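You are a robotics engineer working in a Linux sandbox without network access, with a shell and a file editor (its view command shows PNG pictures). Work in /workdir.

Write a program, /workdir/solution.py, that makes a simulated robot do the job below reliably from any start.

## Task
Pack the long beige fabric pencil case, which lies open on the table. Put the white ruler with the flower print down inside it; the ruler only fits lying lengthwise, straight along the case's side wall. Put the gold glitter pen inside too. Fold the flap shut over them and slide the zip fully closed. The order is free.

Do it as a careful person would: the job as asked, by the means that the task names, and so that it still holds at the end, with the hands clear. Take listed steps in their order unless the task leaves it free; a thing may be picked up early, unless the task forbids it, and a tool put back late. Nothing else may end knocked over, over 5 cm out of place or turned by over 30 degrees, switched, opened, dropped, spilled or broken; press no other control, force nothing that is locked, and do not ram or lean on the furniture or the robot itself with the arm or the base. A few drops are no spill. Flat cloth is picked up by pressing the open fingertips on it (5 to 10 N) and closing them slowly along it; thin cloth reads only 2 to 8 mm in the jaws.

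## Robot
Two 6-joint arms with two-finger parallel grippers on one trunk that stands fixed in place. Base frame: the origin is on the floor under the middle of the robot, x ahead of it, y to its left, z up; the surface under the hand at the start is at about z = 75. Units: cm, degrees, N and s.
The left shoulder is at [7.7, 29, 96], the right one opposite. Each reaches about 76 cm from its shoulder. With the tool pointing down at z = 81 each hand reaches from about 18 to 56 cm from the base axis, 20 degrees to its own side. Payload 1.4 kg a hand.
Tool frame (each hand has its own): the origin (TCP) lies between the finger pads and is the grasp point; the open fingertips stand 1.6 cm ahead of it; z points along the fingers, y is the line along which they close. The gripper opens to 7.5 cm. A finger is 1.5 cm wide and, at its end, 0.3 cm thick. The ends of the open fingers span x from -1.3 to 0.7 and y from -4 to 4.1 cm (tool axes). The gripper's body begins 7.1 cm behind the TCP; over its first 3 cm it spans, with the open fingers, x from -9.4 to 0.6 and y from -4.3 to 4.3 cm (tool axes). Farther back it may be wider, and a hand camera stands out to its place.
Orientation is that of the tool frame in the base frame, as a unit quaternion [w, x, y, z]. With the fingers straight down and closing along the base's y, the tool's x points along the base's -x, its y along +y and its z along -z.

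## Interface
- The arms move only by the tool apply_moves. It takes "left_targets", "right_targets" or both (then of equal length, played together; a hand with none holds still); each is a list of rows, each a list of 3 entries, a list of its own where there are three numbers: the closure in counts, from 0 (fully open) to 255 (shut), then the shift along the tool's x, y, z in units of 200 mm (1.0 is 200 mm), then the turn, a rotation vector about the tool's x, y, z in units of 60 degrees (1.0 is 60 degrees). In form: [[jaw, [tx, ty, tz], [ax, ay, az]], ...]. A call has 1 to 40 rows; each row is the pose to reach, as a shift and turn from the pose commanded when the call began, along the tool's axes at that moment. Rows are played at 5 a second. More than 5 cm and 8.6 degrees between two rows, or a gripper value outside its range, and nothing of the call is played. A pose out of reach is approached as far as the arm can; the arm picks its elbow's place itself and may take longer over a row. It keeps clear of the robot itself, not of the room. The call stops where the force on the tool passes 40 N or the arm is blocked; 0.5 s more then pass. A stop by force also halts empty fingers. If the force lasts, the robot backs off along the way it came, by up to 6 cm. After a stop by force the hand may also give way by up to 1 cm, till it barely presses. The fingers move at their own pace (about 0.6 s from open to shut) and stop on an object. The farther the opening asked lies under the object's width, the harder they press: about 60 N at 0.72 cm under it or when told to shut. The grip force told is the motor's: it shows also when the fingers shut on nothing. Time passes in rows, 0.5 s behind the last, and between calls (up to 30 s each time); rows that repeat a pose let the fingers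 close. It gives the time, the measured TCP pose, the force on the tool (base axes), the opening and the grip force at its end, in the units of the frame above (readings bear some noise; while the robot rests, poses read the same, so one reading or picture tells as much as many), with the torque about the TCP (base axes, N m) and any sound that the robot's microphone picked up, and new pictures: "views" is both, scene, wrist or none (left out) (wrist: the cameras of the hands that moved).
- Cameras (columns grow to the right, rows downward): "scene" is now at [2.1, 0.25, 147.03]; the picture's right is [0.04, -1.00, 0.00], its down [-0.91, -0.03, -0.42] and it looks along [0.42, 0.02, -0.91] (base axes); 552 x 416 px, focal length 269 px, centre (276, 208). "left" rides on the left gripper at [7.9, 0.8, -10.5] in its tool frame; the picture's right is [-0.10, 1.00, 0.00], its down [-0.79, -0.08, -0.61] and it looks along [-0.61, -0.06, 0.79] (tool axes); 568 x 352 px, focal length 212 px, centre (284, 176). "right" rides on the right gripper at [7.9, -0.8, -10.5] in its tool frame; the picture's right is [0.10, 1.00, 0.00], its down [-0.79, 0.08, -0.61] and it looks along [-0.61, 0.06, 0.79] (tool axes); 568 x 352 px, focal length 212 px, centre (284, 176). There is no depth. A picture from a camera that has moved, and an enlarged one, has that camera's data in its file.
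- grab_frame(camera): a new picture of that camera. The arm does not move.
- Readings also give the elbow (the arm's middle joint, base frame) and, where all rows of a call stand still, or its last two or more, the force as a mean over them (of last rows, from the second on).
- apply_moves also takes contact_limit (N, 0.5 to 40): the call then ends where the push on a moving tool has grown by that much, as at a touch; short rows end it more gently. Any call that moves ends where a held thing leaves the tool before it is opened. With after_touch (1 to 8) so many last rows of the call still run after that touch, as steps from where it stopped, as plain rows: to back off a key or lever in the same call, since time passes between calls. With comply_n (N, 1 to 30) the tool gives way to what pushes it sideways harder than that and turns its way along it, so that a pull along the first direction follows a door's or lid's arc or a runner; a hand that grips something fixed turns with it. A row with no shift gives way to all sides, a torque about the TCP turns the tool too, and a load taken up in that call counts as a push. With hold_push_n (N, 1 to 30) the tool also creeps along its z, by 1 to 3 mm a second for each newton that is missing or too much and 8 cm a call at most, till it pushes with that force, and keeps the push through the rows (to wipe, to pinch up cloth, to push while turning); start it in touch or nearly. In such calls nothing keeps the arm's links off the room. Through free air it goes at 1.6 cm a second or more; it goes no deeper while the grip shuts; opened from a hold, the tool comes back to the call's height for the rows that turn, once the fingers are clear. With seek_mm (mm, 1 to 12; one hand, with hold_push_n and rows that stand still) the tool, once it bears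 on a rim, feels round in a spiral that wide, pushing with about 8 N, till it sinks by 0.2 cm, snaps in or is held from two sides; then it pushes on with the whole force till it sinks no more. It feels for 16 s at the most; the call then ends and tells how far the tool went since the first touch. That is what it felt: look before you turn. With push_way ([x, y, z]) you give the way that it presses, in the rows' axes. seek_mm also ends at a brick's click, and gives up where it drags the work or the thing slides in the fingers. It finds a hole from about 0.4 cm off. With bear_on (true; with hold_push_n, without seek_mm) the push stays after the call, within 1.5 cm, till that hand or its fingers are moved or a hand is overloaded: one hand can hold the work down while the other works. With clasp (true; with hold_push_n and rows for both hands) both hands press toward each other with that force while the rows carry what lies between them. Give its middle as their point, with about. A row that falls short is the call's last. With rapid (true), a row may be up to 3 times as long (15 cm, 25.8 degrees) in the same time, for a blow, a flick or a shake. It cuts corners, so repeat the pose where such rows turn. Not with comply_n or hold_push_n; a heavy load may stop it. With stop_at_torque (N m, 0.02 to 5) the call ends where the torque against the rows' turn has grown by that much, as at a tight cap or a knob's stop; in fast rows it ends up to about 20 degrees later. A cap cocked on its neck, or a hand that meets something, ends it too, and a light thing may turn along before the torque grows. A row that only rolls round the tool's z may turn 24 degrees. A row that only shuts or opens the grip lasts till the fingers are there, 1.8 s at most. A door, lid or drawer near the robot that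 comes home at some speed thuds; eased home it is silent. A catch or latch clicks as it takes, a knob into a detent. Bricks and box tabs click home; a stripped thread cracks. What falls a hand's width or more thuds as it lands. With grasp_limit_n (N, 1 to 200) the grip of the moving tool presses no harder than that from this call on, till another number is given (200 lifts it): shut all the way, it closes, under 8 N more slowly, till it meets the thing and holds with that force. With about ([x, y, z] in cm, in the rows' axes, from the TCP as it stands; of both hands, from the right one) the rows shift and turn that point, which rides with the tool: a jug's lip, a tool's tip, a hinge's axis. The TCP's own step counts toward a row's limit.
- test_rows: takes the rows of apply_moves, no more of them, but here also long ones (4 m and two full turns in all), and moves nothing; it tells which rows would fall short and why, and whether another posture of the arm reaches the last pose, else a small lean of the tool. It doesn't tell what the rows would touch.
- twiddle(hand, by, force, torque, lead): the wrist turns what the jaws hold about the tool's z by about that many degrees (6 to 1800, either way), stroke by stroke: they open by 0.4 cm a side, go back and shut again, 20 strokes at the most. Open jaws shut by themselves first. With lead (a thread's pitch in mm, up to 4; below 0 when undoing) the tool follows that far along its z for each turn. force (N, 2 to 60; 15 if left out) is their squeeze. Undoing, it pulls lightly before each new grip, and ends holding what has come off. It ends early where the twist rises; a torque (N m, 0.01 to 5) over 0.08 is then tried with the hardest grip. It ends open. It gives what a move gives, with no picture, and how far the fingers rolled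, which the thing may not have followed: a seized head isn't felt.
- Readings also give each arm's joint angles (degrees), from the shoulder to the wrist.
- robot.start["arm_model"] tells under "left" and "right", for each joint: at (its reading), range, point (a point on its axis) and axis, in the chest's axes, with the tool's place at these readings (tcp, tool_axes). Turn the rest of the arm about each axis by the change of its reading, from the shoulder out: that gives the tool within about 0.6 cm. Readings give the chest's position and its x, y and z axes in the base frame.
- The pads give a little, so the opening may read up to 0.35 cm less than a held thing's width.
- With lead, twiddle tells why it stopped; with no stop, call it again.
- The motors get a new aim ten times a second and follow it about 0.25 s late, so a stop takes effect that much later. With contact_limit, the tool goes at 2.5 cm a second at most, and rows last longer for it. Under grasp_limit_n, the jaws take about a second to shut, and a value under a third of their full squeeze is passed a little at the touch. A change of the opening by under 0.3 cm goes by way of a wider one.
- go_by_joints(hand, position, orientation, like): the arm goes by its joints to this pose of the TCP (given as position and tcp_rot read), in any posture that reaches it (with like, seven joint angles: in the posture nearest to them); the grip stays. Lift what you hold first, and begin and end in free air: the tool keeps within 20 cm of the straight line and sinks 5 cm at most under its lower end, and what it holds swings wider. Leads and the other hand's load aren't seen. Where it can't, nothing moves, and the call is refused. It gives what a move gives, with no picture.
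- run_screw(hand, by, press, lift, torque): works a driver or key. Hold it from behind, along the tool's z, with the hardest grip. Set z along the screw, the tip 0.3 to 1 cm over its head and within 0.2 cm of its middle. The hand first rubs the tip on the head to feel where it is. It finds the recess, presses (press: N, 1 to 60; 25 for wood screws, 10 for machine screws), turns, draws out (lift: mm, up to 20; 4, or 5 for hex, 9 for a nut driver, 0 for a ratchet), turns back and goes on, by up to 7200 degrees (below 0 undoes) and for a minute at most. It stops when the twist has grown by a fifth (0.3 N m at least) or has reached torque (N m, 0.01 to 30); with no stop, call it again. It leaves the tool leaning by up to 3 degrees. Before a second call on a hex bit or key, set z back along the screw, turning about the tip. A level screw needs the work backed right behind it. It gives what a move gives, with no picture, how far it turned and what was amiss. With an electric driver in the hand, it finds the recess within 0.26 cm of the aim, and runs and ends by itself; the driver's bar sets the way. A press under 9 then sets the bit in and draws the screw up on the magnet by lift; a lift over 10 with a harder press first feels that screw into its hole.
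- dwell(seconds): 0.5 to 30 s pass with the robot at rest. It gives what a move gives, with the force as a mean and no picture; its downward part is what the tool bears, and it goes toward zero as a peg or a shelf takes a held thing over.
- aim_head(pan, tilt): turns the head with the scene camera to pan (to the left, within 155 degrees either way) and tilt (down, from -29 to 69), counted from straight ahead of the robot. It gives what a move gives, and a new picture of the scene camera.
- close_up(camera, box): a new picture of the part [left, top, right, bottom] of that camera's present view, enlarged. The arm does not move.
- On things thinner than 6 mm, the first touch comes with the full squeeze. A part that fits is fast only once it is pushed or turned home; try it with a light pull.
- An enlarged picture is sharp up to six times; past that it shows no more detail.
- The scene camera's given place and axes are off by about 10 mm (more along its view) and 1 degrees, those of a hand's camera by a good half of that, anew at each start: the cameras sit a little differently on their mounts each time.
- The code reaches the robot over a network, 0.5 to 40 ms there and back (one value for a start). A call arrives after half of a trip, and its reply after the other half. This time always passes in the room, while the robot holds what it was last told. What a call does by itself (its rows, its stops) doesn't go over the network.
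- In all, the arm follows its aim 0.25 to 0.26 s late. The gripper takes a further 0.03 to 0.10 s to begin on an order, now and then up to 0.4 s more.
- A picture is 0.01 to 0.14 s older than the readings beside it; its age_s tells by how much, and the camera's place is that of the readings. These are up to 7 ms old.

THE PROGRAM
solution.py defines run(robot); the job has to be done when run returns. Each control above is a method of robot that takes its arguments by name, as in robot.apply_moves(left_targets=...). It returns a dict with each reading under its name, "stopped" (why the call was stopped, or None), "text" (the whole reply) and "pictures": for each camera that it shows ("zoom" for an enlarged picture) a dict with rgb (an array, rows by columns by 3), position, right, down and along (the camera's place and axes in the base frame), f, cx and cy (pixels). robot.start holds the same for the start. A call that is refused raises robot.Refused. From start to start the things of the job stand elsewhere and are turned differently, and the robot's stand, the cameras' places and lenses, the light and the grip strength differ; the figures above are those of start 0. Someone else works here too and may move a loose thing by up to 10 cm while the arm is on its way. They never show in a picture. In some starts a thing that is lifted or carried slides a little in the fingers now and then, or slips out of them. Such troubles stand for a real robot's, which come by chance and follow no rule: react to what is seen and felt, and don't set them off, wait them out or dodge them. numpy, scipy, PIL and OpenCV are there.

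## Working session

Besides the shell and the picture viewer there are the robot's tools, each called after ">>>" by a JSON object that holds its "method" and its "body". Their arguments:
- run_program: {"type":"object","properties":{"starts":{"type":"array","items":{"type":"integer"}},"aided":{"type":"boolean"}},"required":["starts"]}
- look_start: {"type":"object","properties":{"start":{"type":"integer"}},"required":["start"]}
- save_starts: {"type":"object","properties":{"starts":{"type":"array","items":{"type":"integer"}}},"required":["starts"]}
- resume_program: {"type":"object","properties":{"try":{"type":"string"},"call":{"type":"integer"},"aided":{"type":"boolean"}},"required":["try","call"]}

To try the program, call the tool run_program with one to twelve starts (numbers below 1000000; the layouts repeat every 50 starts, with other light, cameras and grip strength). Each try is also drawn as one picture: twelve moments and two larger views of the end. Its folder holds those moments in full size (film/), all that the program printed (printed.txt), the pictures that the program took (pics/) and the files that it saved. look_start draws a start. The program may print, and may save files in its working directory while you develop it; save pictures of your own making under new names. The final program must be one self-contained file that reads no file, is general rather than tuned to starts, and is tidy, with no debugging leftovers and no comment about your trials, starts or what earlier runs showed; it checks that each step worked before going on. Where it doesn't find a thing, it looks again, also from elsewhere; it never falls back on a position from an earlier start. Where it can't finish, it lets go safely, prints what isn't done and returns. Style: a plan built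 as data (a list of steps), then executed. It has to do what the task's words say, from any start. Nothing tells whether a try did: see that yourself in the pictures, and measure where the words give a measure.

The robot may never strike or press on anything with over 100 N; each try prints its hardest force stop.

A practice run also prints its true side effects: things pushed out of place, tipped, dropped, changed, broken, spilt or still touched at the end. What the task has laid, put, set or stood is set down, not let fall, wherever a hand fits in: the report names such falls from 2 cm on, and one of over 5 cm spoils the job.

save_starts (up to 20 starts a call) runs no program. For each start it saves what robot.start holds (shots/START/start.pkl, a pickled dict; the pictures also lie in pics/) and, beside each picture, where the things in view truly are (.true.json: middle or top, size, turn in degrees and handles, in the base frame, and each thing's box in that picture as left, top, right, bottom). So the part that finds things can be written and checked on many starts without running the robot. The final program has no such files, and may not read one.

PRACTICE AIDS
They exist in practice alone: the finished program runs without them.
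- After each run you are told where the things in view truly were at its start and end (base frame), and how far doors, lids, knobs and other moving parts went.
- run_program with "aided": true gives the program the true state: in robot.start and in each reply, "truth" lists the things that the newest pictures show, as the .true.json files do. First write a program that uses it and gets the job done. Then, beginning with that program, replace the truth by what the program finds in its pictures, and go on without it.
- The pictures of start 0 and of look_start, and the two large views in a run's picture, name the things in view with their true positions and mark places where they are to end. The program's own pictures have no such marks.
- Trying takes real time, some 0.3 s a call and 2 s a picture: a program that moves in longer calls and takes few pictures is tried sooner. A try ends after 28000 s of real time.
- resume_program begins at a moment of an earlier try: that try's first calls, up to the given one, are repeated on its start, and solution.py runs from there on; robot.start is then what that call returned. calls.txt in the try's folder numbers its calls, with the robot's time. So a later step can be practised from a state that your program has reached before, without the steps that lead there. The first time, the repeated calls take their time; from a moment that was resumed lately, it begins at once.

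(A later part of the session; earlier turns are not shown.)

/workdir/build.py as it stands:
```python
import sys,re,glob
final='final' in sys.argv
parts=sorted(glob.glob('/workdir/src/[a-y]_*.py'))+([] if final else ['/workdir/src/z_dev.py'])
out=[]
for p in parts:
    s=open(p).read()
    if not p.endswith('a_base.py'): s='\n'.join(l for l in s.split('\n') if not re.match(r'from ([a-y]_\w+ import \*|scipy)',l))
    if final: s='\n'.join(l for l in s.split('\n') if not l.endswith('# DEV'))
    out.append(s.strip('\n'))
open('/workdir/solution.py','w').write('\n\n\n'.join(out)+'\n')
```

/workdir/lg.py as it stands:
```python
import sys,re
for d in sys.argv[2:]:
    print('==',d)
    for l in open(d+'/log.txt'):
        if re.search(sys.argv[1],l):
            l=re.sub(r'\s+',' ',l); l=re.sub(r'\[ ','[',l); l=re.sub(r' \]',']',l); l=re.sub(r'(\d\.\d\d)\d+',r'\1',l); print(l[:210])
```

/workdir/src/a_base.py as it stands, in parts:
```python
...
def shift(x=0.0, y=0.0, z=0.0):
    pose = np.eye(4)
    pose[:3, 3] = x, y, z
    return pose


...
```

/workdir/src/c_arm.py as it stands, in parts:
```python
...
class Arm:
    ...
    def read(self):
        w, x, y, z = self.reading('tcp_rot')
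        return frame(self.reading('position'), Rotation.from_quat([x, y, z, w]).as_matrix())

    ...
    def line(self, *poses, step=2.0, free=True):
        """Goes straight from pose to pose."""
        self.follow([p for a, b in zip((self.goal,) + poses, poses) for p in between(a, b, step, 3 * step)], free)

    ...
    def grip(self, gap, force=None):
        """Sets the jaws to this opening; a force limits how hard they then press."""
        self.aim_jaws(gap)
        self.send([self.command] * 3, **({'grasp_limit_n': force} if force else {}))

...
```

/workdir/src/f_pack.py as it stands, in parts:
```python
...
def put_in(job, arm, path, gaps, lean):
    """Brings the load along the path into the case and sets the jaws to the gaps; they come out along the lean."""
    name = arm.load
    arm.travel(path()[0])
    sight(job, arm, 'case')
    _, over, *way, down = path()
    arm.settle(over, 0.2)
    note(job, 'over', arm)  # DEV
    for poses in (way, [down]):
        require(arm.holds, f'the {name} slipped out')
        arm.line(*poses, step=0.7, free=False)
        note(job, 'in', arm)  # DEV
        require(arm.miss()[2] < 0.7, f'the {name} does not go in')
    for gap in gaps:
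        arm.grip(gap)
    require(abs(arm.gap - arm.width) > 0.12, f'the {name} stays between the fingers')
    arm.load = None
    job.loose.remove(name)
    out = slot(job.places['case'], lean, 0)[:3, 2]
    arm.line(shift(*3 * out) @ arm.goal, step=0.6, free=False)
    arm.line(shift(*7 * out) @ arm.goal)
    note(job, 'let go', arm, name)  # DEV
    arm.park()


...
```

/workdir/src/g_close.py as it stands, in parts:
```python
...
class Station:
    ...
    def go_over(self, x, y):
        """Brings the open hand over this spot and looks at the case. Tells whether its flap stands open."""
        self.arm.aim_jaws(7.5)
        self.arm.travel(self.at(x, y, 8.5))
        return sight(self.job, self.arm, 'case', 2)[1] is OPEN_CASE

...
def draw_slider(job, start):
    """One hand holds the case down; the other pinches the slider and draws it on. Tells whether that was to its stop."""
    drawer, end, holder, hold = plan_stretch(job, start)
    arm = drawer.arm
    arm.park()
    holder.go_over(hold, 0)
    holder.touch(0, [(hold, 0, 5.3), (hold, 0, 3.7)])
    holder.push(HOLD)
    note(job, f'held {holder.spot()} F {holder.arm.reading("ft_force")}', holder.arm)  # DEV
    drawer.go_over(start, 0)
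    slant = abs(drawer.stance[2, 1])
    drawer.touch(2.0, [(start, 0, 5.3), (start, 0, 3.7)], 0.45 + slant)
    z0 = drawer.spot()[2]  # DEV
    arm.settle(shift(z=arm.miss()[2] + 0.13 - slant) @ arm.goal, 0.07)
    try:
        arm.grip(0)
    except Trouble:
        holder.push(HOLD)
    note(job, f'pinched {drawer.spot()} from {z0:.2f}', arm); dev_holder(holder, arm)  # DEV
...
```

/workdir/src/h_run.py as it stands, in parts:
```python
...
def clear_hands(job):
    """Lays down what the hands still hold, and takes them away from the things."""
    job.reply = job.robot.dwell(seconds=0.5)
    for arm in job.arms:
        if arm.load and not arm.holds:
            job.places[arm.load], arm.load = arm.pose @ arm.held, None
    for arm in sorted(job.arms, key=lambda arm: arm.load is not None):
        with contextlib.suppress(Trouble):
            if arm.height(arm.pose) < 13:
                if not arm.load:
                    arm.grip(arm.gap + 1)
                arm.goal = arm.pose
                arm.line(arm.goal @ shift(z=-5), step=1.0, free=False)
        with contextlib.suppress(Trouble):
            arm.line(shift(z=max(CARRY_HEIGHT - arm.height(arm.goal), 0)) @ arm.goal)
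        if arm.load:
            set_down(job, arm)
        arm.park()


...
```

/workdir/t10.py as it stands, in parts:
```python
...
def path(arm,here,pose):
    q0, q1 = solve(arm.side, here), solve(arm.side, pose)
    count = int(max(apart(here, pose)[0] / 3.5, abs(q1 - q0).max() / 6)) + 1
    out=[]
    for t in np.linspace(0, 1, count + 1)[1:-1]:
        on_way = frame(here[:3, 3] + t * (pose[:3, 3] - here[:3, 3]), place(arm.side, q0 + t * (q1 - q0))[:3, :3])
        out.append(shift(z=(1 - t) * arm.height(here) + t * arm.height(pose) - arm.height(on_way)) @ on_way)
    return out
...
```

>>> {"method": "run_program", "body": {"starts": [225,226,227,228,229,230,231,241], "aided": true}}

```text
start 225: the program ran to its end; ended at 433 s after 279 calls; force stops 0; side effects: none; picture: runs/034_start225/film.png
truly, at the start (base frame, cm): floral ruler middle [39.8, 22.2, 75.1], turned 64.0 degrees; pencil case top [37.6, 3.3, 75.3], turned -25.0 degrees; glitter pen middle [42.2, -13.5, 75.6], turned 74.0 degrees; pencil case flap middle [36.3, 0.4, 78.9], turned to 110.0 degrees (shut 0.0, open 110.0); pencil case zip middle [30.7, 6.5, 79.5], slid to 16.0 (shut 0.0, open 16.0); pencil case middle [37.6, 3.3, 77.0], turned -25.0 degrees; key ring middle [47.5, -1.7, 76.9], turned to -0.2 degrees (shut -5.0, open 110.0)
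truly, at the end (base frame, cm): pencil case top [37.4, 2.8, 75.3], turned -24.0 degrees; pencil case flap middle [37.0, 1.7, 78.7], turned to -0.0 degrees (shut 0.0, open 110.0); pencil case zip middle [45.2, -0.6, 79.5], slid to 0.0 (shut 0.0, open 16.0)
truly, parts that move: pencil case flap turns from 0 (shut) to 110 (open) degrees: 110 at the start, -0 to 110 on the way, -0 at the end; pencil case zip slides from 0 (shut) to 160 (open) mm: 160 at the start, -0 to 160 on the way, 0 at the end; key ring turns from -5 (shut) to 110 (open) degrees: -0.2 at the start, -3.5 to -0.2 on the way, -3.5 at the end; stapler arm turns from 0 (shut) to 9 (open) degrees: -0 at the start, -0 to -0 on the way, -0 at the end; pen button slides from 0 (shut) to 4 (open) mm: -0 at the start, -0 to -0 on the way, -0 at the end; letter scale tare button slides from 0 (shut) to 2 (open) mm: -0 at the start, -0 to -0 on the way, -0 at the end
[136] pack_ruler: the right arm stopped short: out of reach
[158] pack_pen: the pen is not where it was

start 226: the program ran to its end; ended at 494 s after 340 calls; force stops 0; side effects: none; picture: runs/034_start226/film.png
truly, at the start (base frame, cm): floral ruler middle [37.0, 25.2, 75.1], turned 102.0 degrees; pencil case top [51.8, 12.0, 75.3], turned -99.0 degrees; glitter pen middle [32.7, -5.1, 75.6], turned -76.0 degrees; pencil case flap middle [48.7, 12.5, 78.9], turned to 110.0 degrees (shut 0.0, open 110.0); pen button middle [30.9, 2.0, 75.5], slid to -0.0 (shut 0.0, open 0.4); key ring middle [49.7, 1.1, 76.9], turned to -0.2 degrees (shut -5.0, open 110.0); pencil case middle [51.8, 12.0, 77.0], turned -99.0 degrees; zebra bookmark middle [63.3, -12.1, 76.5], turned -90.0 degrees; rubber stamp middle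 [60.0, 49.0, 78.9], turned -90.0 degrees; bird bookmark middle [65.2, -6.5, 76.5], turned -90.0 degrees
truly, at the end (base frame, cm): floral ruler middle [51.5, 11.2, 75.4], turned -7.0 degrees; pencil case top [51.9, 10.8, 75.3], turned -97.0 degrees; pencil case flap middle [50.7, 10.9, 78.7], turned to -0.0 degrees (shut 0.0, open 110.0); pencil case zip middle [50.9, 2.4, 79.5], slid to 0.0 (shut 0.0, open 16.0); rubber stamp middle [60.0, 49.0, 78.9], turned -90.0 degrees; clear sticky note pack middle [61.7, -53.0, 75.2], turned -90.0 degrees
truly, parts that move: pencil case flap turns from 0 (shut) to 110 (open) degrees: 110 at the start, -0 to 110 on the way, -0 at the end; pen button slides from 0 (shut) to 4 (open) mm: -0 at the start, -0 to -0 on the way, -0 at the end; key ring turns from -5 (shut) to 110 (open) degrees: -0.2 at the start, -5 to -0.2 on the way, -5 at the end; pencil case zip slides from 0 (shut) to 160 (open) mm: 160 at the start, -0 to 160 on the way, 0 at the end; letter scale tare button slides from 0 (shut) to 2 (open) mm: -0 at the start, -0 to -0 on the way, -0 at the end; stapler arm turns from 0 (shut) to 9 (open) degrees: -0 at the start, -0 to -0 on the way, -0 at the end
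[347] close_zip: the right arm stopped short: out of reach
[405] close_zip: the fingers missed the slider

start 227: the program ran to its end; ended at 375 s after 251 calls; force stops 0; side effects: none; picture: runs/034_start227/film.png
truly, at the start (base frame, cm): floral ruler middle [39.9, 33.2, 75.1], turned -92.0 degrees; pencil case top [52.5, -5.5, 75.3], turned 89.0 degrees; glitter pen middle [39.0, 0.8, 75.6], turned -162.0 degrees; pencil case flap middle [55.7, -5.6, 78.9], turned to 110.0 degrees (shut 0.0, open 110.0); key ring middle [53.1, 5.6, 76.9], turned to -0.2 degrees (shut -5.0, open 110.0); pencil case middle [52.5, -5.5, 77.0], turned 89.0 degrees; zebra bookmark middle [63.3, -12.2, 76.5], turned -90.0 degrees; wrapped craft mat middle [63.1, -23.9, 75.1], turned -91.0 degrees; bird bookmark middle [65.2, -6.6, 76.5], turned -90.0 degrees; bear sticky note pack middle [62.6, -33.0, 75.2], turned -90.0 degrees; wrapped notebook middle [67.4, -10.1, 75.8], turned -90.0 degrees; tape dispenser middle [71.0, 16.5, 78.6], turned -4.0 degrees
truly, at the end (base frame, cm): pencil case top [53.2, -5.9, 75.3], turned 88.0 degrees; pencil case flap middle [54.4, -6.0, 78.7], turned to -0.0 degrees (shut 0.0, open 110.0); pencil case zip middle [53.5, 2.5, 79.5], slid to 0.0 (shut 0.0, open 16.0)
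truly, parts that move: pencil case flap turns from 0 (shut) to 110 (open) degrees: 110 at the start, -0 to 110 on the way, -0 at the end; key ring turns from -5 (shut) to 110 (open) degrees: -0.2 at the start, -4 to -0.2 on the way, -4 at the end; pencil case zip slides from 0 (shut) to 160 (open) mm: 160 at the start, -0 to 160 on the way, 0 at the end; pen button slides from 0 (shut) to 4 (open) mm: -0 at the start, -0 to -0 on the way, -0 at the end; stapler arm turns from 0 (shut) to 9 (open) degrees: -0 at the start, -0 to -0 on the way, -0 at the end

start 228: the program ran to its end; ended at 457 s after 295 calls; force stops 0; side effects: none; picture: runs/034_start228/film.png
truly, at the start (base frame, cm): floral ruler middle [47.6, 26.9, 75.1], turned 105.0 degrees; pencil case top [38.1, 3.2, 75.3], turned 172.0 degrees; glitter pen middle [31.6, -14.2, 75.6], turned -121.0 degrees; pencil case flap middle [38.5, 6.3, 78.9], turned to 110.0 degrees (shut 0.0, open 110.0); key ring middle [27.2, 5.1, 76.9], turned to -0.2 degrees (shut -5.0, open 110.0); pencil case middle [38.1, 3.2, 77.0], turned 172.0 degrees; rubber stamp middle [55.0, 49.0, 78.9], turned -90.0 degrees; zebra bookmark middle [58.3, -12.2, 76.5], turned -90.0 degrees; bird bookmark middle [60.2, -6.6, 76.5], turned -90.0 degrees; stapler arm middle [55.5, 63.8, 79.1], turned to -0.0 degrees (shut 0.0, open 9.0); wrapped notebook middle [62.4, -10.1, 75.8], turned -90.0 degrees; stapler middle [55.5, 64.0, 76.6], turned -84.0 degrees; wrapped craft mat middle [58.1, -23.9, 75.1], turned -91.0 degrees
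truly, at the end (base frame, cm): pencil case top [37.4, 3.2, 75.3], turned 171.0 degrees; pencil case flap middle [37.6, 4.4, 78.7], turned to 0.3 degrees (shut 0.0, open 110.0); pencil case zip middle [29.1, 4.5, 79.5], slid to 0.0 (shut 0.0, open 16.0); clear sticky note pack middle [56.7, -53.0, 75.2], turned -90.0 degrees
truly, parts that move: pencil case flap turns from 0 (shut) to 110 (open) degrees: 110 at the start, -0 to 110 on the way, 0.3 at the end; key ring turns from -5 (shut) to 110 (open) degrees: -0.2 at the start, -4.6 to -0.2 on the way, -4.6 at the end; stapler arm turns from 0 (shut) to 9 (open) degrees: -0 at the start, -0 to -0 on the way, -0 at the end; pencil case zip slides from 0 (shut) to 160 (open) mm: 160 at the start, -0 to 160 on the way, 0 at the end; pen button slides from 0 (shut) to 4 (open) mm: -0 at the start, -0 to -0 on the way, -0 at the end; letter scale tare button slides from 0 (shut) to 2 (open) mm: -0 at the start, -0 to -0 on the way, -0 at the end
[134] pack_ruler: the right arm stopped short: out of reach

start 229: the program ran to its end; ended at 439 s after 293 calls; force stops 0; side effects: none; picture: runs/034_start229/film.png
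truly, at the start (base frame, cm): floral ruler middle [44.0, 31.3, 75.1], turned -55.0 degrees; pencil case top [41.9, 11.4, 75.3], turned 85.0 degrees; glitter pen middle [51.5, -7.4, 75.6], turned 172.0 degrees; pencil case flap middle [45.1, 11.1, 78.9], turned to 110.0 degrees (shut 0.0, open 110.0); key ring middle [43.3, 22.4, 76.9], turned to -0.2 degrees (shut -5.0, open 110.0); pencil case middle [41.9, 11.4, 77.0], turned 85.0 degrees; rubber stamp middle [65.0, 49.0, 78.9], turned -90.0 degrees
truly, at the end (base frame, cm): floral ruler middle [41.5, 11.7, 75.4], turned 174.0 degrees; pencil case top [41.9, 11.4, 75.3], turned 84.0 degrees; pencil case flap middle [43.2, 11.3, 78.7], turned to -0.0 degrees (shut 0.0, open 110.0); pencil case zip middle [42.7, 19.8, 79.5], slid to 0.0 (shut 0.0, open 16.0); key ring middle [43.4, 22.3, 76.8], turned to -3.7 degrees (shut -5.0, open 110.0)
truly, parts that move: pencil case flap turns from 0 (shut) to 110 (open) degrees: 110 at the start, -0 to 110 on the way, -0 at the end; key ring turns from -5 (shut) to 110 (open) degrees: -0.2 at the start, -3.7 to -0.2 on the way, -3.7 at the end; pencil case zip slides from 0 (shut) to 160 (open) mm: 160 at the start, -0 to 160 on the way, 0 at the end; pen button slides from 0 (shut) to 4 (open) mm: -0 at the start, -0 to -0 on the way, -0 at the end; letter scale tare button slides from 0 (shut) to 2 (open) mm: -0 at the start, -0 to -0 on the way, -0 at the end; stapler arm turns from 0 (shut) to 9 (open) degrees: -0 at the start, -0 to -0 on the way, -0 at the end
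[102] pack_ruler: the left arm stopped short: stopped in row 6 (left hand): the held thing left the tool; the commande

start 230: the program ran to its end; ended at 412 s after 299 calls; force stops 0; side effects: none; picture: runs/034_start230/film.png
truly, at the start (base frame, cm): floral ruler middle [53.0, 30.7, 75.1], turned -9.0 degrees; pencil case top [54.4, 12.3, 75.3], turned -147.0 degrees; glitter pen middle [45.8, -6.6, 75.6], turned 118.0 degrees; pencil case flap middle [52.7, 15.0, 78.9], turned to 110.0 degrees (shut 0.0, open 110.0); key ring middle [44.9, 6.5, 76.9], turned to -0.2 degrees (shut -5.0, open 110.0); pencil case middle [54.4, 12.3, 77.0], turned -147.0 degrees
truly, at the end (base frame, cm): pencil case top [53.9, 12.3, 75.3], turned -149.0 degrees; pencil case flap middle [53.2, 13.4, 78.7], turned to -0.0 degrees (shut 0.0, open 110.0); pencil case zip middle [46.6, 8.0, 79.5], slid to 0.0 (shut 0.0, open 16.0)
truly, parts that move: pencil case flap turns from 0 (shut) to 110 (open) degrees: 110 at the start, 0 to 110 on the way, -0 at the end; key ring turns from -5 (shut) to 110 (open) degrees: -0.2 at the start, -5 to -0.2 on the way, -5 at the end; pencil case zip slides from 0 (shut) to 160 (open) mm: 160 at the start, -0 to 160 on the way, 0 at the end; pen button slides from 0 (shut) to 4 (open) mm: -0 at the start, -0 to -0 on the way, -0 at the end; letter scale tare button slides from 0 (shut) to 2 (open) mm: -0 at the start, -0 to -0 on the way, -0 at the end; stapler arm turns from 0 (shut) to 9 (open) degrees: -0 at the start, -0 to -0 on the way, -0 at the end
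[316] close_zip: the fingers missed the slider

start 231: the program ran to its end; ended at 370 s after 237 calls; force stops 0; side effects: none; picture: runs/034_start231/film.png
truly, at the start (base frame, cm): floral ruler middle [40.4, 16.4, 75.1], turned 171.0 degrees; pencil case top [48.1, 1.1, 75.3], turned -13.0 degrees; glitter pen middle [39.5, -24.4, 75.6], turned 71.0 degrees; pencil case flap middle [47.4, -2.0, 78.9], turned to 110.0 degrees (shut 0.0, open 110.0); pencil case zip middle [40.7, 2.9, 79.5], slid to 16.0 (shut 0.0, open 16.0); pencil case middle [48.1, 1.1, 77.0], turned -13.0 degrees
truly, at the end (base frame, cm): pencil case top [48.0, 1.1, 75.3], turned -15.0 degrees; pencil case flap middle [47.7, 0.0, 78.7], turned to -0.0 degrees (shut 0.0, open 110.0); pencil case zip middle [56.2, -1.0, 79.5], slid to 0.0 (shut 0.0, open 16.0)
truly, parts that move: pencil case flap turns from 0 (shut) to 110 (open) degrees: 110 at the start, -0 to 110 on the way, -0 at the end; pencil case zip slides from 0 (shut) to 160 (open) mm: 160 at the start, -0 to 160 on the way, 0 at the end; pen button slides from 0 (shut) to 4 (open) mm: -0 at the start, -0 to -0 on the way, -0 at the end; key ring turns from -5 (shut) to 110 (open) degrees: -0.2 at the start, -3.8 to -0.2 on the way, -3.8 at the end; stapler arm turns from 0 (shut) to 9 (open) degrees: -0 at the start, -0 to -0 on the way, -0 at the end

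start 241: the program ran to its end; ended at 521 s after 375 calls; force stops 0; side effects: none; picture: runs/034_start241/film.png
truly, at the start (base frame, cm): floral ruler middle [37.5, 15.3, 75.1], turned -34.0 degrees; pencil case top [55.0, 5.0, 75.3], turned -90.0 degrees; glitter pen middle [45.6, -11.4, 75.6], turned 25.0 degrees; pencil case flap middle [51.8, 5.0, 78.9], turned to 110.0 degrees (shut 0.0, open 110.0); pencil case middle [55.0, 5.0, 77.0], turned -90.0 degrees; key ring middle [54.6, -6.1, 76.9], turned to -0.2 degrees (shut -5.0, open 110.0)
truly, at the end (base frame, cm): floral ruler middle [54.3, 3.8, 75.4], turned -176.0 degrees; pencil case top [54.7, 3.8, 75.3], turned -85.0 degrees; pencil case flap middle [53.5, 3.7, 78.7], turned to -0.0 degrees (shut 0.0, open 110.0); pencil case zip middle [55.5, -4.6, 79.5], slid to 0.0 (shut 0.0, open 16.0)
truly, parts that move: pencil case flap turns from 0 (shut) to 110 (open) degrees: 110 at the start, -0 to 110 on the way, -0 at the end; key ring turns from -5 (shut) to 110 (open) degrees: -0.2 at the start, -5 to -0.2 on the way, -5 at the end; pencil case zip slides from 0 (shut) to 160 (open) mm: 160 at the start, -0 to 160 on the way, 0 at the end; pen button slides from 0 (shut) to 4 (open) mm: -0 at the start, -0 to -0 on the way, -0 at the end
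[160] pack_pen: the right arm stopped short: stopped in row 7 (right hand): the held thing left the tool; the comman
[355] close_zip: the fingers missed the slider
[416] close_zip: the fingers missed the slider
```

```bash
cd /workdir && python lg.py '>>|Trying|let go' runs/034_start22[58] | cut -c1-330; python lg.py '>>|Trying|pinched|stretch|slider' runs/034_start22[6] runs/034_start230 runs/034_start241 | cut -c1-200; python lg.py 'let go' runs/034_start2{26,27,29,30,31,41} | sed 's/miss \[[^]]*\] //' | cut -c1-100
```

```text
== runs/034_start225
 >> None ['right hand out of reach, approached as far as the arm can: row 3 (row 3: joint 4 at its end (1 is at the shoulder); short by 1.0 cm and 0.0 degrees)'] 
Trying to put the ruler into the case: the right arm stopped short: out of reach 
 >> None ['right hand out of reach, approached as far as the arm can: row 2 (row 2: joint 4 at its end (1 is at the shoulder); short by 1.2 cm and 0.0 degrees)'] 
Trying to put the pen into the case: the pen is not where it was 
 [212s] let go r gap 0.36 miss [-0.02 0.07 -0.02] | pen in case [1.15 -0.57 1.1] z[0.5 1.7] yaw 3 tilt 0 RULER tilt 180 | case [1.25 -0.73 0.14] -1 t0 flap 110.0 zip 16.0 
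== runs/034_start228
 >> stopped in row 2 (left hand): the held thing left the tool; the commanded pose is now the measured one [] 
 >> None ['right hand out of reach, approached as far as the arm can: row 2 (row 2: joint 4 at its end (1 is at the shoulder); short by 0.7 cm and 0.0 degrees)'] 
Trying to put the ruler into the case: the right arm stopped short: out of reach 
 >> None ['right hand out of reach, approached as far as the arm can: row 1 (row 1: joint 4 at its end (1 is at the shoulder); short by 0.6 cm and 0.0 degrees)'] 
 [185s] let go l gap 0.31 miss [0.07 0.24 0.14] | pen in case [-1.36 1.02 0.8] z[0.3 1.4] yaw 2 tilt 90 RULER tilt 111 | case [-0.19 0.11 -0.15] 0 t0 flap 110.0 
== runs/034_start226
 slider -7.20 true -7.45 sign 0.16 11.61 
stretch -7.2 0.5 hold 7.6 room 2.3 left 19 [lean 0 -0 cam -0] holder 10 [lean 17 -43 cam 34] 
 [256s] pinched [-7.22 0.08 3.85] from 3.70 l gap 0.42 miss [0.09 0. 0.02] | case [-0.78 0.89 -0.01] 2 t0 flap -0.0 zip 16.0 
 slider -0.10 true -0.18 sign 0.03 2.34 
 slider -0.00 true -0.18 sign 0.19 8.54 
stretch -0.0 9.0 hold -7.6 room 3.1 right -8 [lean 40 -8 cam 7] holder 18 [lean -14 -14 cam -98] 
 [337s] pinched [-0.2 0.12 4.06] from 3.96 r gap 0.45 miss [0.1 0.08 0.11] | case [-0.22 1.01 0.2] -0 t0 flap -0.0 zip 8.73 
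 >> None ["right hand out of reach, approached as far as the arm can: row 1 (row 1: the arm can't take that pose from this posture; short by 0.0 cm and 3.0 degrees)"] 
Trying to close the zip: the right arm stopped short: out of reach 
 slider 8.45 true 8.54 sign 0.04 3.24 
stretch 8.4 9.0 hold -7.6 room 2.6 right -9 [lean 10 -16 cam 3] holder 19 [lean -0 -14 cam -100] 
 [405s] pinched [8.39 0.4 3.84] from 3.48 r gap 0.00 miss [0.38 -0.01 0.52] | case [-0.76 1.18 0.06] 2 t0 flap -0.0 zip 0.93 
Trying to close the zip: the fingers missed the slider 
 slider 7.70 true 7.68 sign 0.16 12.32 
stretch 7.7 9.0 hold -7.6 room 3.7 right -14 [lean 20 -8 cam 3] holder 19 [lean -0 -14 cam -100] 
 [462s] pinched [7.85 0.05 3.38] from 3.29 r gap 0.46 miss [0.01 -0.17 0.1] | case [-0.7 0.9 0.05] 0 t0 flap -0.0 zip 0.8 
 slider 8.60 true 8.55 sign 0.12 8.39 
== runs/034_start230
 slider -7.20 true -7.45 sign 0.25 16.42 
stretch -7.2 0.5 hold 7.6 room 2.0 left 2 [lean 20 -8 cam 3] holder 7 [lean 34 45 cam -25] 
 [256s] pinched [-7.35 0.12 4.06] from 3.98 l gap 0.46 miss [0.15 -0.02 0.09] | case [-0.55 1.75 0.14] 1 t0 flap -0.0 zip 16.0 
 slider 0.40 true 0.25 sign 0.19 13.36 
stretch 0.4 9.0 hold -7.6 room 3.4 right -8 [lean 40 -0 cam -0] holder 11 [lean 0 -42 cam -52] 
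 >> stopped in row 3 (right hand): the held thing left the tool; the commanded pose is now the measured one [] 
 [316s] pinched [-0.39 -0.01 5.39] from 4.16 r gap 0.00 miss [-0.01 -0. -0.01] | case [-0.2 1.77 0.15] -1 t0 flap -0.0 zip 8.48 
Trying to close the zip: the fingers missed the slider 
 slider 0.25 true 0.08 sign 0.16 10.81 
stretch 0.2 9.0 hold -7.6 room 3.2 right -9 [lean 40 -0 cam -0] holder 11 [lean 0 -42 cam -52] 
 [374s] pinched [0.1 0.34 4.09] from 3.87 r gap 0.44 miss [0.22 -0.27 0.09] | case [-0.36 1.64 0.09] -1 t0 flap -0.0 zip 8.47 
 slider 8.55 true 8.55 sign 0.10 8.30 
== runs/034_start241
 >> stopped in row 7 (right hand): the held thing left the tool; the commanded pose is now the measured one [] 
Trying to put the pen into the case: the right arm stopped short: stopped in row 7 (right hand): the held thing left the tool; the commanded pose is now the measured one 
 slider -7.20 true -7.45 sign 0.21 13.58 
stretch -7.2 0.5 hold 7.6 room 3.2 left -1 [lean -20 0 cam -0] holder 15 [lean 29 -15 cam -137] 
 [292s] pinched [-7.22 -0.08 4.49] from 4.41 l gap 0.46 miss [-0.08 -0.01 -0.05] | case [-1.46 0.65 0.17] 3 t0 flap -0.0 zip 16.0 
 slider -0.95 true -1.14 sign 0.10 6.93 
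stretch -1.0 9.0 hold -7.6 room 3.0 right -8 [lean 40 -8 cam 7] holder 18 [lean -14 -14 cam -78] 
 [355s] pinched [-1.17 -0.23 2.7] from 2.87 r gap 0.01 miss [-0.27 0.1 -0.16] | case [0.44 -0.64 -0.97] 2 t0 flap -0.0 zip 9.69 
Trying to close the zip: the fingers missed the slider 
 slider -0.80 true -1.03 sign 0.12 9.69 
stretch -0.8 9.0 hold -7.6 room 3.1 right -8 [lean 40 -8 cam 7] holder 18 [lean -14 -14 cam -78] 
 [416s] pinched [-0.8 -0.06 3.65] from 3.63 r gap 0.00 miss [-0.1 -0.11 0.03] | case [-0.25 -0.42 -0.73] 2 t0 flap -0.0 zip 9.58 
Trying to close the zip: the fingers missed the slider 
 slider -0.85 true -1.03 sign 0.11 7.12 
stretch -0.9 9.0 hold -7.6 room 3.1 right -8 [lean 40 -8 cam 7] holder 18 [lean -14 -14 cam -78] 
 [477s] pinched [-0.94 -0.4 3.07] from 3.15 r gap 0.45 miss [-0.44 -0.03 -0.06] | case [-0.64 -0.06 -0.66] 4 t0 flap -0.0 zip 9.59 
 slider 8.30 true 8.55 sign 0.05 2.89 
== runs/034_start226
 [135s] let go r gap 0.82 | ruler in case [-0.34 -0.45 0.4] z[0.3 0.5] yaw 0 tilt 180 | case [-0.72 
 [171s] let go l gap 0.24 | pen in case [0.71 -0.71 1.1] z[0.5 1.7] yaw 1 tilt 0 RULER tilt 180 | ca
== runs/034_start227
 [137s] let go r gap 0.72 | ruler in case [-0.2 -0. 0.4] z[0.3 0.5] yaw -1 tilt 180 | case [-0.96 0.
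 [177s] let go r gap 0.39 | pen in case [-0.45 -1.32 1.1] z[0.5 1.7] yaw -2 tilt 0 RULER tilt 180 | 
== runs/034_start229
 [172s] let go r gap 0.65 | ruler in case [0.37 0.34 0.4] z[0.3 0.5] yaw 1 tilt 180 | case [-1.04 -1
 [214s] let go l gap 0.50 | pen in case [1.26 -1.48 1.] z[0.1 2.] yaw 0 tilt 50 RULER tilt 180 | cas
== runs/034_start230
 [134s] let go r gap 0.54 | ruler in case [-0.07 -1.39 1.8] z[0.3 3.3] yaw 1 tilt 112 | case [-0.28 
 [174s] let go l gap 0.41 | pen in case [-0.08 -0.31 0.9] z[0.3 1.6] yaw -1 tilt 0 RULER tilt 110 | 
== runs/034_start231
 [138s] let go r gap 0.66 | ruler in case [-0.12 0.49 0.4] z[0.3 0.5] yaw 0 tilt 180 | case [0.77 1.
 [176s] let go r gap 0.41 | pen in case [1.16 1.11 1.] z[0.1 1.8] yaw -2 tilt 136 RULER tilt 179 | c
== runs/034_start241
 [133s] let go r gap 0.69 | ruler in case [-0.01 -0.5 0.4] z[0.3 0.5] yaw 0 tilt 180 | case [-1.63 0
 [206s] let go r gap 0.37 | pen in case [-2.01 -0.57 1.1] z[0.3 1.9] yaw -2 tilt 45 RULER tilt 180 |
```

```bash
cd /workdir && python lg.py 'sight case|pinched|held' runs/034_start241 | tail -16 | cut -c1-170; ls runs/034_start241/*.jpg | tail -14 | xargs -n1 basename | tr '\n' ' '; python - <<'E'
import cv2,numpy as np,glob
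fs=sorted(glob.glob('runs/034_start241/v*_case.jpg'))
g=sorted(glob.glob('runs/034_start230/v*_case.jpg'))
ims=[cv2.imread(f)[:270] for f in (fs[-8],fs[-5],fs[-2],g[-5])]
cv2.imwrite('m.png',np.vstack([np.hstack(ims[:2]),np.hstack(ims[2:])]))
E
```

```text
 sight case l q 0.97 change [0. -0.17 0.24] [0.2 0.53 2.44] err [-1.25 0.69 -0.08] 
 sight case l q 0.88 change [0.05 -0.04 0.01] [1.13 0.26 0.2] err [-1.29 0.76 -0.1] 
 [336s] held [-7.55 -0.48 3.63] F [-0.9, 0.3, 16.1] l gap 0.00 miss [0. 0. 0.] | case [-1.28 0.73 -0.08] 2 t0 flap -0.0 zip 9.69 
 sight case r q 1.00 change [-1.62 1.36 0.89] [0.05 -0.53 -0.16] err [0.45 -0.64 -0.97] 
 [355s] pinched [-1.17 -0.23 2.7] from 2.87 r gap 0.01 miss [-0.27 0.1 -0.16] | case [0.44 -0.64 -0.97] 2 t0 flap -0.0 zip 9.69 
 sight case l q 0.98 change [-0.1 0.02 0.07] [0.13 0.34 -2.47] err [-1.27 0.65 -0.08] 
 sight case l q 0.90 change [-0.01 -0.07 -0.03] [0.69 0.25 0.32] err [-1.26 0.75 -0.05] 
 [397s] held [-7.7 -0.57 3.66] F [-0.9, 0.4, 16.0] l gap 0.00 miss [0. 0. 0.] | case [-1.25 0.73 -0.04] 2 t0 flap -0.0 zip 9.58 
 sight case r q 0.99 change [-0.9 1.15 0.69] [0.02 -0.32 -0.09] err [-0.24 -0.42 -0.73] 
 [416s] pinched [-0.8 -0.06 3.65] from 3.63 r gap 0.00 miss [-0.1 -0.11 0.03] | case [-0.25 -0.42 -0.73] 2 t0 flap -0.0 zip 9.58 
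 sight case l q 0.97 change [-0.1 0.04 0.09] [0.14 0.46 -2.31] err [-1.26 0.64 -0.1] 
 sight case l q 0.90 change [0.11 -0.16 0.01] [0.71 0.18 -0.04] err [-1.36 0.82 -0.12] 
 [458s] held [-7.63 -0.4 3.6] F [3.8, -1.0, 16.5] l gap 0.00 miss [0. 0. 0.] | case [-1.36 0.8 -0.1] 2 t0 flap -0.0 zip 9.58 
 sight case r q 0.99 change [-0.71 1.15 0.56] [0. -0.23 0.15] err [-0.54 -0.36 -0.66] 
 [477s] pinched [-0.94 -0.4 3.07] from 3.15 r gap 0.45 miss [-0.44 -0.03 -0.06] | case [-0.64 -0.06 -0.66] 4 t0 flap -0.0 zip 9.59 
 sight case l q 0.97 change [0.85 -0.73 -0.54] [0.06 0.49 1.59] err [-1.19 0.7 -0.13] 
v12_case.jpg v13_case.jpg v15_case.jpg v16_case.jpg v17_case.jpg v19_case.jpg v20_case.jpg v21_case.jpg v23_case.jpg v24_case.jpg v25_case.jpg v27_case.jpg v28_case.jpg v29_case.jpg 
```

View /workdir/m.png

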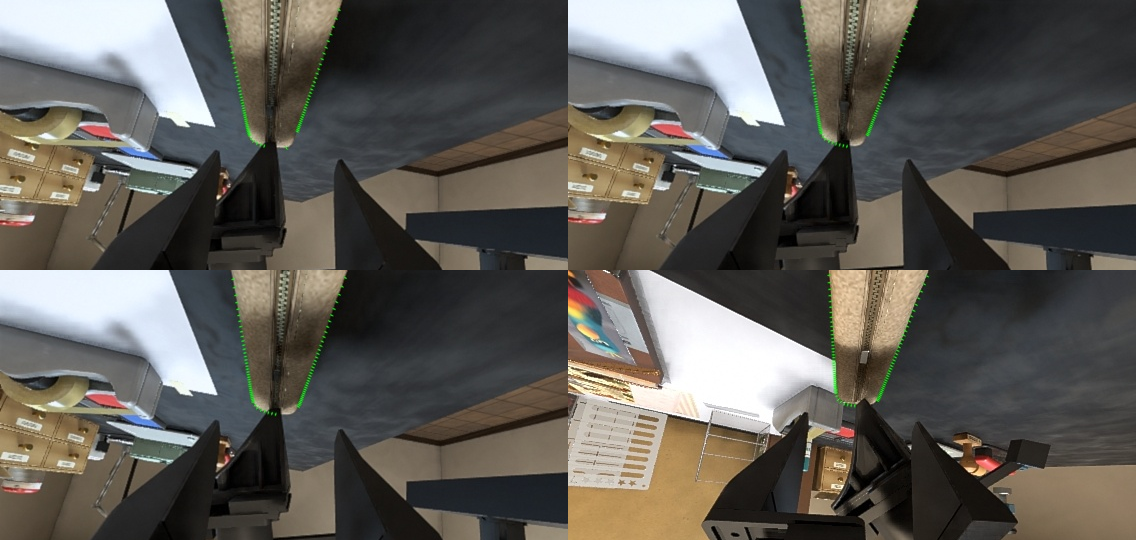

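```bash
cd /workdir && python - <<'E'
def sub(p,a,b):
    s=open(p).read(); assert s.count(a)==1,(p,a,s.count(a)); open(p,'w').write(s.replace(a,b))
sub('src/f_pack.py',"    _, over, *way, down = path()\n","    high, over, *way, down = path()\n")
sub('src/f_pack.py',"    arm.line(shift(*7 * out) @ arm.goal)\n","    arm.line(high)\n")
sub('src/g_close.py',"    drawer.go_over(start, 0)\n","    drawer.go_over(min(start + 4, end) if drawer.stance[0, 0] > 0 else start, 0)\n")
sub('src/h_run.py',"arm.grip(arm.gap + 1)","arm.grip(arm.gap + 0.7)")
E
python build.py
```

```text
(no output)
```

>>> {"method": "run_program", "body": {"starts": [233,234,235,237,238,239,240,291], "aided": true}}

```text
start 233: the program ran to its end; ended at 439 s after 332 calls; force stops 0; side effects: none; picture: runs/035_start233/film.png
truly, at the start (base frame, cm): floral ruler middle [47.6, 26.7, 75.1], turned 19.0 degrees; pencil case top [48.1, -5.5, 75.3], turned 161.0 degrees; glitter pen middle [55.4, -26.2, 75.6], turned -73.0 degrees; pencil case flap middle [49.1, -2.5, 78.9], turned to 110.0 degrees (shut 0.0, open 110.0); key ring middle [37.7, -1.6, 76.9], turned to -0.2 degrees (shut -5.0, open 110.0); pencil case middle [48.1, -5.5, 77.0], turned 161.0 degrees; zebra bookmark middle [68.3, -17.2, 76.5], turned -90.0 degrees; wrapped craft mat middle [68.1, -28.9, 75.1], turned -91.0 degrees; bird bookmark middle [70.2, -11.6, 76.5], turned -90.0 degrees; bear sticky note pack middle [67.6, -38.0, 75.2], turned -90.0 degrees
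truly, at the end (base frame, cm): pencil case top [48.1, -5.1, 75.3], turned 163.0 degrees; pencil case flap middle [48.4, -3.9, 78.7], turned to -0.0 degrees (shut 0.0, open 110.0); pencil case zip middle [40.0, -2.7, 79.5], slid to 0.0 (shut 0.0, open 16.0)
truly, parts that move: pencil case flap turns from 0 (shut) to 110 (open) degrees: 110 at the start, -0 to 110 on the way, -0 at the end; key ring turns from -5 (shut) to 110 (open) degrees: -0.2 at the start, -3.6 to -0.2 on the way, -3.6 at the end; pencil case zip slides from 0 (shut) to 160 (open) mm: 160 at the start, -0 to 160 on the way, 0 at the end; pen button slides from 0 (shut) to 4 (open) mm: -0 at the start, -0 to -0 on the way, -0 at the end; stapler arm turns from 0 (shut) to 9 (open) degrees: -0 at the start, -0 to -0 on the way, -0 at the end
[104] pack_ruler: the left arm stopped short: stopped in row 13 (left hand): the held thing left the tool; the command
[185] pack_pen: the pen is not where it was
[218] pack_pen: the right arm stopped short: stopped in row 7 (right hand): the held thing left the tool; the comman

start 234: the program ran to its end; ended at 401 s after 291 calls; force stops 0; side effects: none; picture: runs/035_start234/film.png
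truly, at the start (base frame, cm): floral ruler middle [35.4, 25.2, 75.1], turned 105.0 degrees; pencil case top [34.4, 4.5, 75.3], turned -151.0 degrees; glitter pen middle [40.7, -17.4, 75.6], turned -147.0 degrees; pencil case flap middle [32.8, 7.3, 78.9], turned to 110.0 degrees (shut 0.0, open 110.0); key ring middle [24.5, -0.6, 76.9], turned to -0.2 degrees (shut -5.0, open 110.0); pencil case middle [34.4, 4.5, 77.0], turned -151.0 degrees; zebra bookmark middle [58.3, -17.1, 76.5], turned -90.0 degrees; bird bookmark middle [60.2, -11.5, 76.5], turned -90.0 degrees; tape dispenser middle [66.0, 11.5, 78.6], turned -4.0 degrees; rubber stamp middle [55.0, 44.0, 78.9], turned -90.0 degrees; wrapped notebook middle [62.4, -15.1, 75.8], turned -90.0 degrees
truly, at the end (base frame, cm): pencil case top [33.9, 4.1, 75.3], turned -150.0 degrees; pencil case flap middle [33.3, 5.2, 78.7], turned to 1.1 degrees (shut 0.0, open 110.0); pencil case zip middle [26.6, -0.1, 79.5], slid to 0.0 (shut 0.0, open 16.0); clear sticky note pack middle [56.7, -58.0, 75.2], turned -90.0 degrees; bear sticky note pack middle [57.6, -38.0, 75.2], turned -90.0 degrees; cat index tab pack middle [59.6, -45.7, 75.2], turned -89.0 degrees
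truly, parts that move: pencil case flap turns from 0 (shut) to 110 (open) degrees: 110 at the start, -0 to 110 on the way, 1.1 at the end; key ring turns from -5 (shut) to 110 (open) degrees: -0.2 at the start, -4.6 to -0.2 on the way, -4.6 at the end; stapler arm turns from 0 (shut) to 9 (open) degrees: -0 at the start, -0 to -0 on the way, -0 at the end; pencil case zip slides from 0 (shut) to 160 (open) mm: 160 at the start, -0 to 160 on the way, 0 at the end; pen button slides from 0 (shut) to 4 (open) mm: -0 at the start, -0 to -0 on the way, -0 at the end
[306] close_zip: the left arm stopped short: out of reach

start 235: the program ran to its end; ended at 343 s after 241 calls; force stops 0; side effects: none; picture: runs/035_start235/film.png
truly, at the start (base frame, cm): floral ruler middle [37.8, 23.9, 75.1], turned 152.0 degrees; pencil case top [42.0, -7.0, 75.3], turned -160.0 degrees; glitter pen middle [45.4, -20.9, 75.6], turned 178.0 degrees; pencil case flap middle [40.9, -4.0, 78.9], turned to 110.0 degrees (shut 0.0, open 110.0); key ring middle [31.4, -10.4, 76.9], turned to -0.2 degrees (shut -5.0, open 110.0); pencil case middle [42.0, -7.0, 77.0], turned -160.0 degrees; zebra bookmark middle [63.3, -17.2, 76.5], turned -90.0 degrees; bird bookmark middle [65.2, -11.6, 76.5], turned -90.0 degrees; wrapped craft mat middle [63.1, -28.9, 75.1], turned -91.0 degrees; wrapped notebook middle [67.4, -15.1, 75.8], turned -90.0 degrees
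truly, at the end (base frame, cm): pencil case top [41.7, -7.2, 75.3], turned -161.0 degrees; pencil case flap middle [41.3, -6.1, 78.7], turned to -0.0 degrees (shut 0.0, open 110.0); pencil case zip middle [33.7, -10.0, 79.5], slid to 0.0 (shut 0.0, open 16.0)
truly, parts that move: pencil case flap turns from 0 (shut) to 110 (open) degrees: 110 at the start, -0 to 110 on the way, -0 at the end; key ring turns from -5 (shut) to 110 (open) degrees: -0.2 at the start, -3.5 to -0.2 on the way, -3.5 at the end; stapler arm turns from 0 (shut) to 9 (open) degrees: -0 at the start, -0 to -0 on the way, -0 at the end; pencil case zip slides from 0 (shut) to 160 (open) mm: 160 at the start, -0 to 160 on the way, 0 at the end; pen button slides from 0 (shut) to 4 (open) mm: -0 at the start, -0 to -0 on the way, -0 at the end

start 237: the program ran to its end; ended at 518 s after 403 calls; force stops 0; side effects: none; picture: runs/035_start237/film.png
truly, at the start (base frame, cm): floral ruler middle [58.1, 26.3, 75.1], turned 25.0 degrees; pencil case top [40.5, 0.5, 75.3], turned -142.0 degrees; glitter pen middle [45.2, -22.2, 75.6], turned -5.0 degrees; pencil case flap middle [38.5, 3.0, 78.9], turned to 110.0 degrees (shut 0.0, open 110.0); key ring middle [31.5, -6.0, 76.9], turned to -0.2 degrees (shut -5.0, open 110.0); pencil case middle [40.5, 0.5, 77.0], turned -142.0 degrees
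truly, at the end (base frame, cm): pencil case top [40.1, 0.1, 75.3], turned -141.0 degrees; pencil case flap middle [39.3, 1.1, 78.7], turned to -0.0 degrees (shut 0.0, open 110.0); pencil case zip middle [33.6, -5.2, 79.5], slid to 0.0 (shut 0.0, open 16.0)
truly, parts that move: pencil case flap turns from 0 (shut) to 110 (open) degrees: 110 at the start, -0 to 110 on the way, -0 at the end; key ring turns from -5 (shut) to 110 (open) degrees: -0.2 at the start, -4.2 to -0.2 on the way, -4.2 at the end; pencil case zip slides from 0 (shut) to 160 (open) mm: 160 at the start, -0 to 160 on the way, 0 at the end; pen button slides from 0 (shut) to 4 (open) mm: -0 at the start, -0 to -0 on the way, -0 at the end; letter scale tare button slides from 0 (shut) to 2 (open) mm: -0 at the start, -0 to -0 on the way, -0 at the end; stapler arm turns from 0 (shut) to 9 (open) degrees: -0 at the start, -0 to -0 on the way, -0 at the end
[124] pack_ruler: the ruler does not go in
[173] pack_ruler: the left arm stopped short: stopped in row 7 (left hand): the held thing left the tool; the commande
[263] pack_pen: the pen slipped out
[292] pack_pen: the pen slipped out

start 238: the program ran to its end; ended at 346 s after 243 calls; force stops 0; side effects: none; picture: runs/035_start238/film.png
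truly, at the start (base frame, cm): floral ruler middle [31.6, 18.9, 75.1], turned 105.0 degrees; pencil case top [47.0, 11.9, 75.3], turned 89.0 degrees; glitter pen middle [33.8, -8.7, 75.6], turned 94.0 degrees; pencil case flap middle [50.2, 11.8, 78.9], turned to 110.0 degrees (shut 0.0, open 110.0); pencil case zip middle [46.8, 4.3, 79.5], slid to 16.0 (shut 0.0, open 16.0); key ring middle [47.5, 23.0, 76.9], turned to -0.2 degrees (shut -5.0, open 110.0); pencil case middle [47.0, 11.9, 77.0], turned 89.0 degrees; tape dispenser middle [66.0, 16.5, 78.6], turned -4.0 degrees; zebra bookmark middle [58.3, -12.2, 76.5], turned -90.0 degrees; rubber stamp middle [55.0, 49.0, 78.9], turned -90.0 degrees; bird bookmark middle [60.2, -6.6, 76.5], turned -90.0 degrees; wrapped notebook middle [62.4, -10.1, 75.8], turned -90.0 degrees; wrapped craft mat middle [58.1, -23.9, 75.1], turned -91.0 degrees
truly, at the end (base frame, cm): pencil case top [46.8, 12.0, 75.3], turned 87.0 degrees; pencil case flap middle [48.1, 12.0, 78.7], turned to 1.3 degrees (shut 0.0, open 110.0); pencil case zip middle [47.2, 20.5, 79.5], slid to 0.0 (shut 0.0, open 16.0); key ring middle [47.7, 23.0, 76.8], turned to -3.5 degrees (shut -5.0, open 110.0); clear sticky note pack middle [56.7, -53.0, 75.2], turned -90.0 degrees
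truly, parts that move: pencil case flap turns from 0 (shut) to 110 (open) degrees: 110 at the start, -0 to 110 on the way, 1.3 at the end; pencil case zip slides from 0 (shut) to 160 (open) mm: 160 at the start, -0 to 160 on the way, 0 at the end; key ring turns from -5 (shut) to 110 (open) degrees: -0.2 at the start, -3.5 to -0.2 on the way, -3.5 at the end; stapler arm turns from 0 (shut) to 9 (open) degrees: -0 at the start, -0 to -0 on the way, -0 at the end; pen button slides from 0 (shut) to 4 (open) mm: -0 at the start, -0 to -0 on the way, -0 at the end; letter scale tare button slides from 0 (shut) to 2 (open) mm: -0 at the start, -0 to -0 on the way, -0 at the end

start 239: the program ran to its end; ended at 339 s after 239 calls; force stops 0; side effects: none; picture: runs/035_start239/film.png
truly, at the start (base frame, cm): floral ruler middle [36.7, 18.8, 75.1], turned 49.0 degrees; pencil case top [43.0, -0.6, 75.3], turned 169.0 degrees; glitter pen middle [45.0, -13.3, 75.6], turned -107.0 degrees; pencil case flap middle [43.6, 2.5, 78.9], turned to 110.0 degrees (shut 0.0, open 110.0); key ring middle [32.2, 1.9, 76.9], turned to -0.2 degrees (shut -5.0, open 110.0); pencil case middle [43.0, -0.6, 77.0], turned 169.0 degrees; zebra bookmark middle [63.3, -12.1, 76.5], turned -90.0 degrees; bird bookmark middle [65.2, -6.5, 76.5], turned -90.0 degrees; wrapped craft mat middle [63.1, -23.9, 75.1], turned -91.0 degrees; wrapped notebook middle [67.4, -10.1, 75.8], turned -90.0 degrees; bear sticky note pack middle [62.6, -33.0, 75.2], turned -90.0 degrees; pencil middle [69.2, -18.4, 75.4], turned -180.0 degrees
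truly, at the end (base frame, cm): pencil case top [42.7, -0.4, 75.3], turned 173.0 degrees; pencil case flap middle [42.9, 0.8, 78.7], turned to -0.0 degrees (shut 0.0, open 110.0); pencil case zip middle [34.3, 0.5, 79.5], slid to 0.0 (shut 0.0, open 16.0)
truly, parts that move: pencil case flap turns from 0 (shut) to 110 (open) degrees: 110 at the start, -0 to 110 on the way, -0 at the end; key ring turns from -5 (shut) to 110 (open) degrees: -0.2 at the start, -3.6 to -0.2 on the way, -3.6 at the end; pencil case zip slides from 0 (shut) to 160 (open) mm: 160 at the start, -0 to 160 on the way, 0 at the end; pen button slides from 0 (shut) to 4 (open) mm: -0 at the start, -0 to -0 on the way, -0 at the end; stapler arm turns from 0 (shut) to 9 (open) degrees: -0 at the start, -0 to -0 on the way, -0 at the end

start 240: the program ran to its end; ended at 465 s after 332 calls; force stops 0; side effects: none; picture: runs/035_start240/film.png
truly, at the start (base frame, cm): floral ruler middle [38.9, 12.5, 75.1], turned -169.0 degrees; pencil case top [45.0, -9.4, 75.3], turned 127.0 degrees; glitter pen middle [47.0, -32.9, 75.6], turned -144.0 degrees; pencil case flap middle [47.5, -7.5, 78.9], turned to 110.0 degrees (shut 0.0, open 110.0); pencil case middle [45.0, -9.4, 77.0], turned 127.0 degrees; key ring middle [38.6, -0.4, 76.9], turned to -0.2 degrees (shut -5.0, open 110.0); rubber stamp middle [60.0, 39.0, 78.9], turned -90.0 degrees; stapler arm middle [60.5, 53.8, 79.1], turned to -0.0 degrees (shut 0.0, open 9.0); stapler middle [60.5, 54.0, 76.6], turned -84.0 degrees; zebra bookmark middle [63.3, -22.2, 76.5], turned -90.0 degrees; letter scale tare button middle [67.9, 37.5, 76.9], slid to -0.0 (shut 0.0, open 0.2); bird bookmark middle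 [65.2, -16.6, 76.5], turned -90.0 degrees
truly, at the end (base frame, cm): pencil case top [44.2, -8.6, 75.3], turned 125.0 degrees; pencil case flap middle [45.2, -7.9, 78.7], turned to -0.0 degrees (shut 0.0, open 110.0); pencil case zip middle [39.4, -1.7, 79.5], slid to 0.0 (shut 0.0, open 16.0)
truly, parts that move: pencil case flap turns from 0 (shut) to 110 (open) degrees: 110 at the start, -0 to 110 on the way, -0 at the end; key ring turns from -5 (shut) to 110 (open) degrees: -0.2 at the start, -4.4 to -0.2 on the way, -4.4 at the end; stapler arm turns from 0 (shut) to 9 (open) degrees: -0 at the start, -0 to -0 on the way, -0 at the end; letter scale tare button slides from 0 (shut) to 2 (open) mm: -0 at the start, -0 to -0 on the way, -0 at the end; pencil case zip slides from 0 (shut) to 160 (open) mm: 160 at the start, -0 to 160 on the way, 0 at the end; pen button slides from 0 (shut) to 4 (open) mm: -0 at the start, -0 to -0 on the way, -0 at the end
[106] pack_ruler: the second hand missed the ruler
[203] pack_pen: the pen is not where it was

start 291: the program ran to its end; ended at 344 s after 244 calls; force stops 0; side effects: none; picture: runs/035_start291/film.png
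truly, at the start (base frame, cm): floral ruler middle [37.5, 15.3, 75.1], turned -34.0 degrees; pencil case top [55.0, 5.0, 75.3], turned -90.0 degrees; glitter pen middle [45.6, -11.4, 75.6], turned 25.0 degrees; pencil case flap middle [51.8, 5.0, 78.9], turned to 110.0 degrees (shut 0.0, open 110.0); key ring middle [54.6, -6.1, 76.9], turned to -0.2 degrees (shut -5.0, open 110.0); pencil case middle [55.0, 5.0, 77.0], turned -90.0 degrees; zebra bookmark middle [68.3, -12.2, 76.5], turned -90.0 degrees; wrapped craft mat middle [68.1, -23.9, 75.1], turned -91.0 degrees
truly, at the end (base frame, cm): pencil case top [54.8, 3.9, 75.3], turned -87.0 degrees; pencil case flap middle [53.6, 3.9, 78.7], turned to -0.0 degrees (shut 0.0, open 110.0); pencil case zip middle [55.2, -4.5, 79.5], slid to 0.0 (shut 0.0, open 16.0)
truly, parts that move: pencil case flap turns from 0 (shut) to 110 (open) degrees: 110 at the start, -0 to 110 on the way, -0 at the end; key ring turns from -5 (shut) to 110 (open) degrees: -0.2 at the start, -4.1 to -0.2 on the way, -4.1 at the end; pencil case zip slides from 0 (shut) to 160 (open) mm: 160 at the start, -0 to 160 on the way, 0 at the end; pen button slides from 0 (shut) to 4 (open) mm: -0 at the start, -0 to -0 on the way, -0 at the end; letter scale tare button slides from 0 (shut) to 2 (open) mm: -0 at the start, -0 to -0 on the way, -0 at the end
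```

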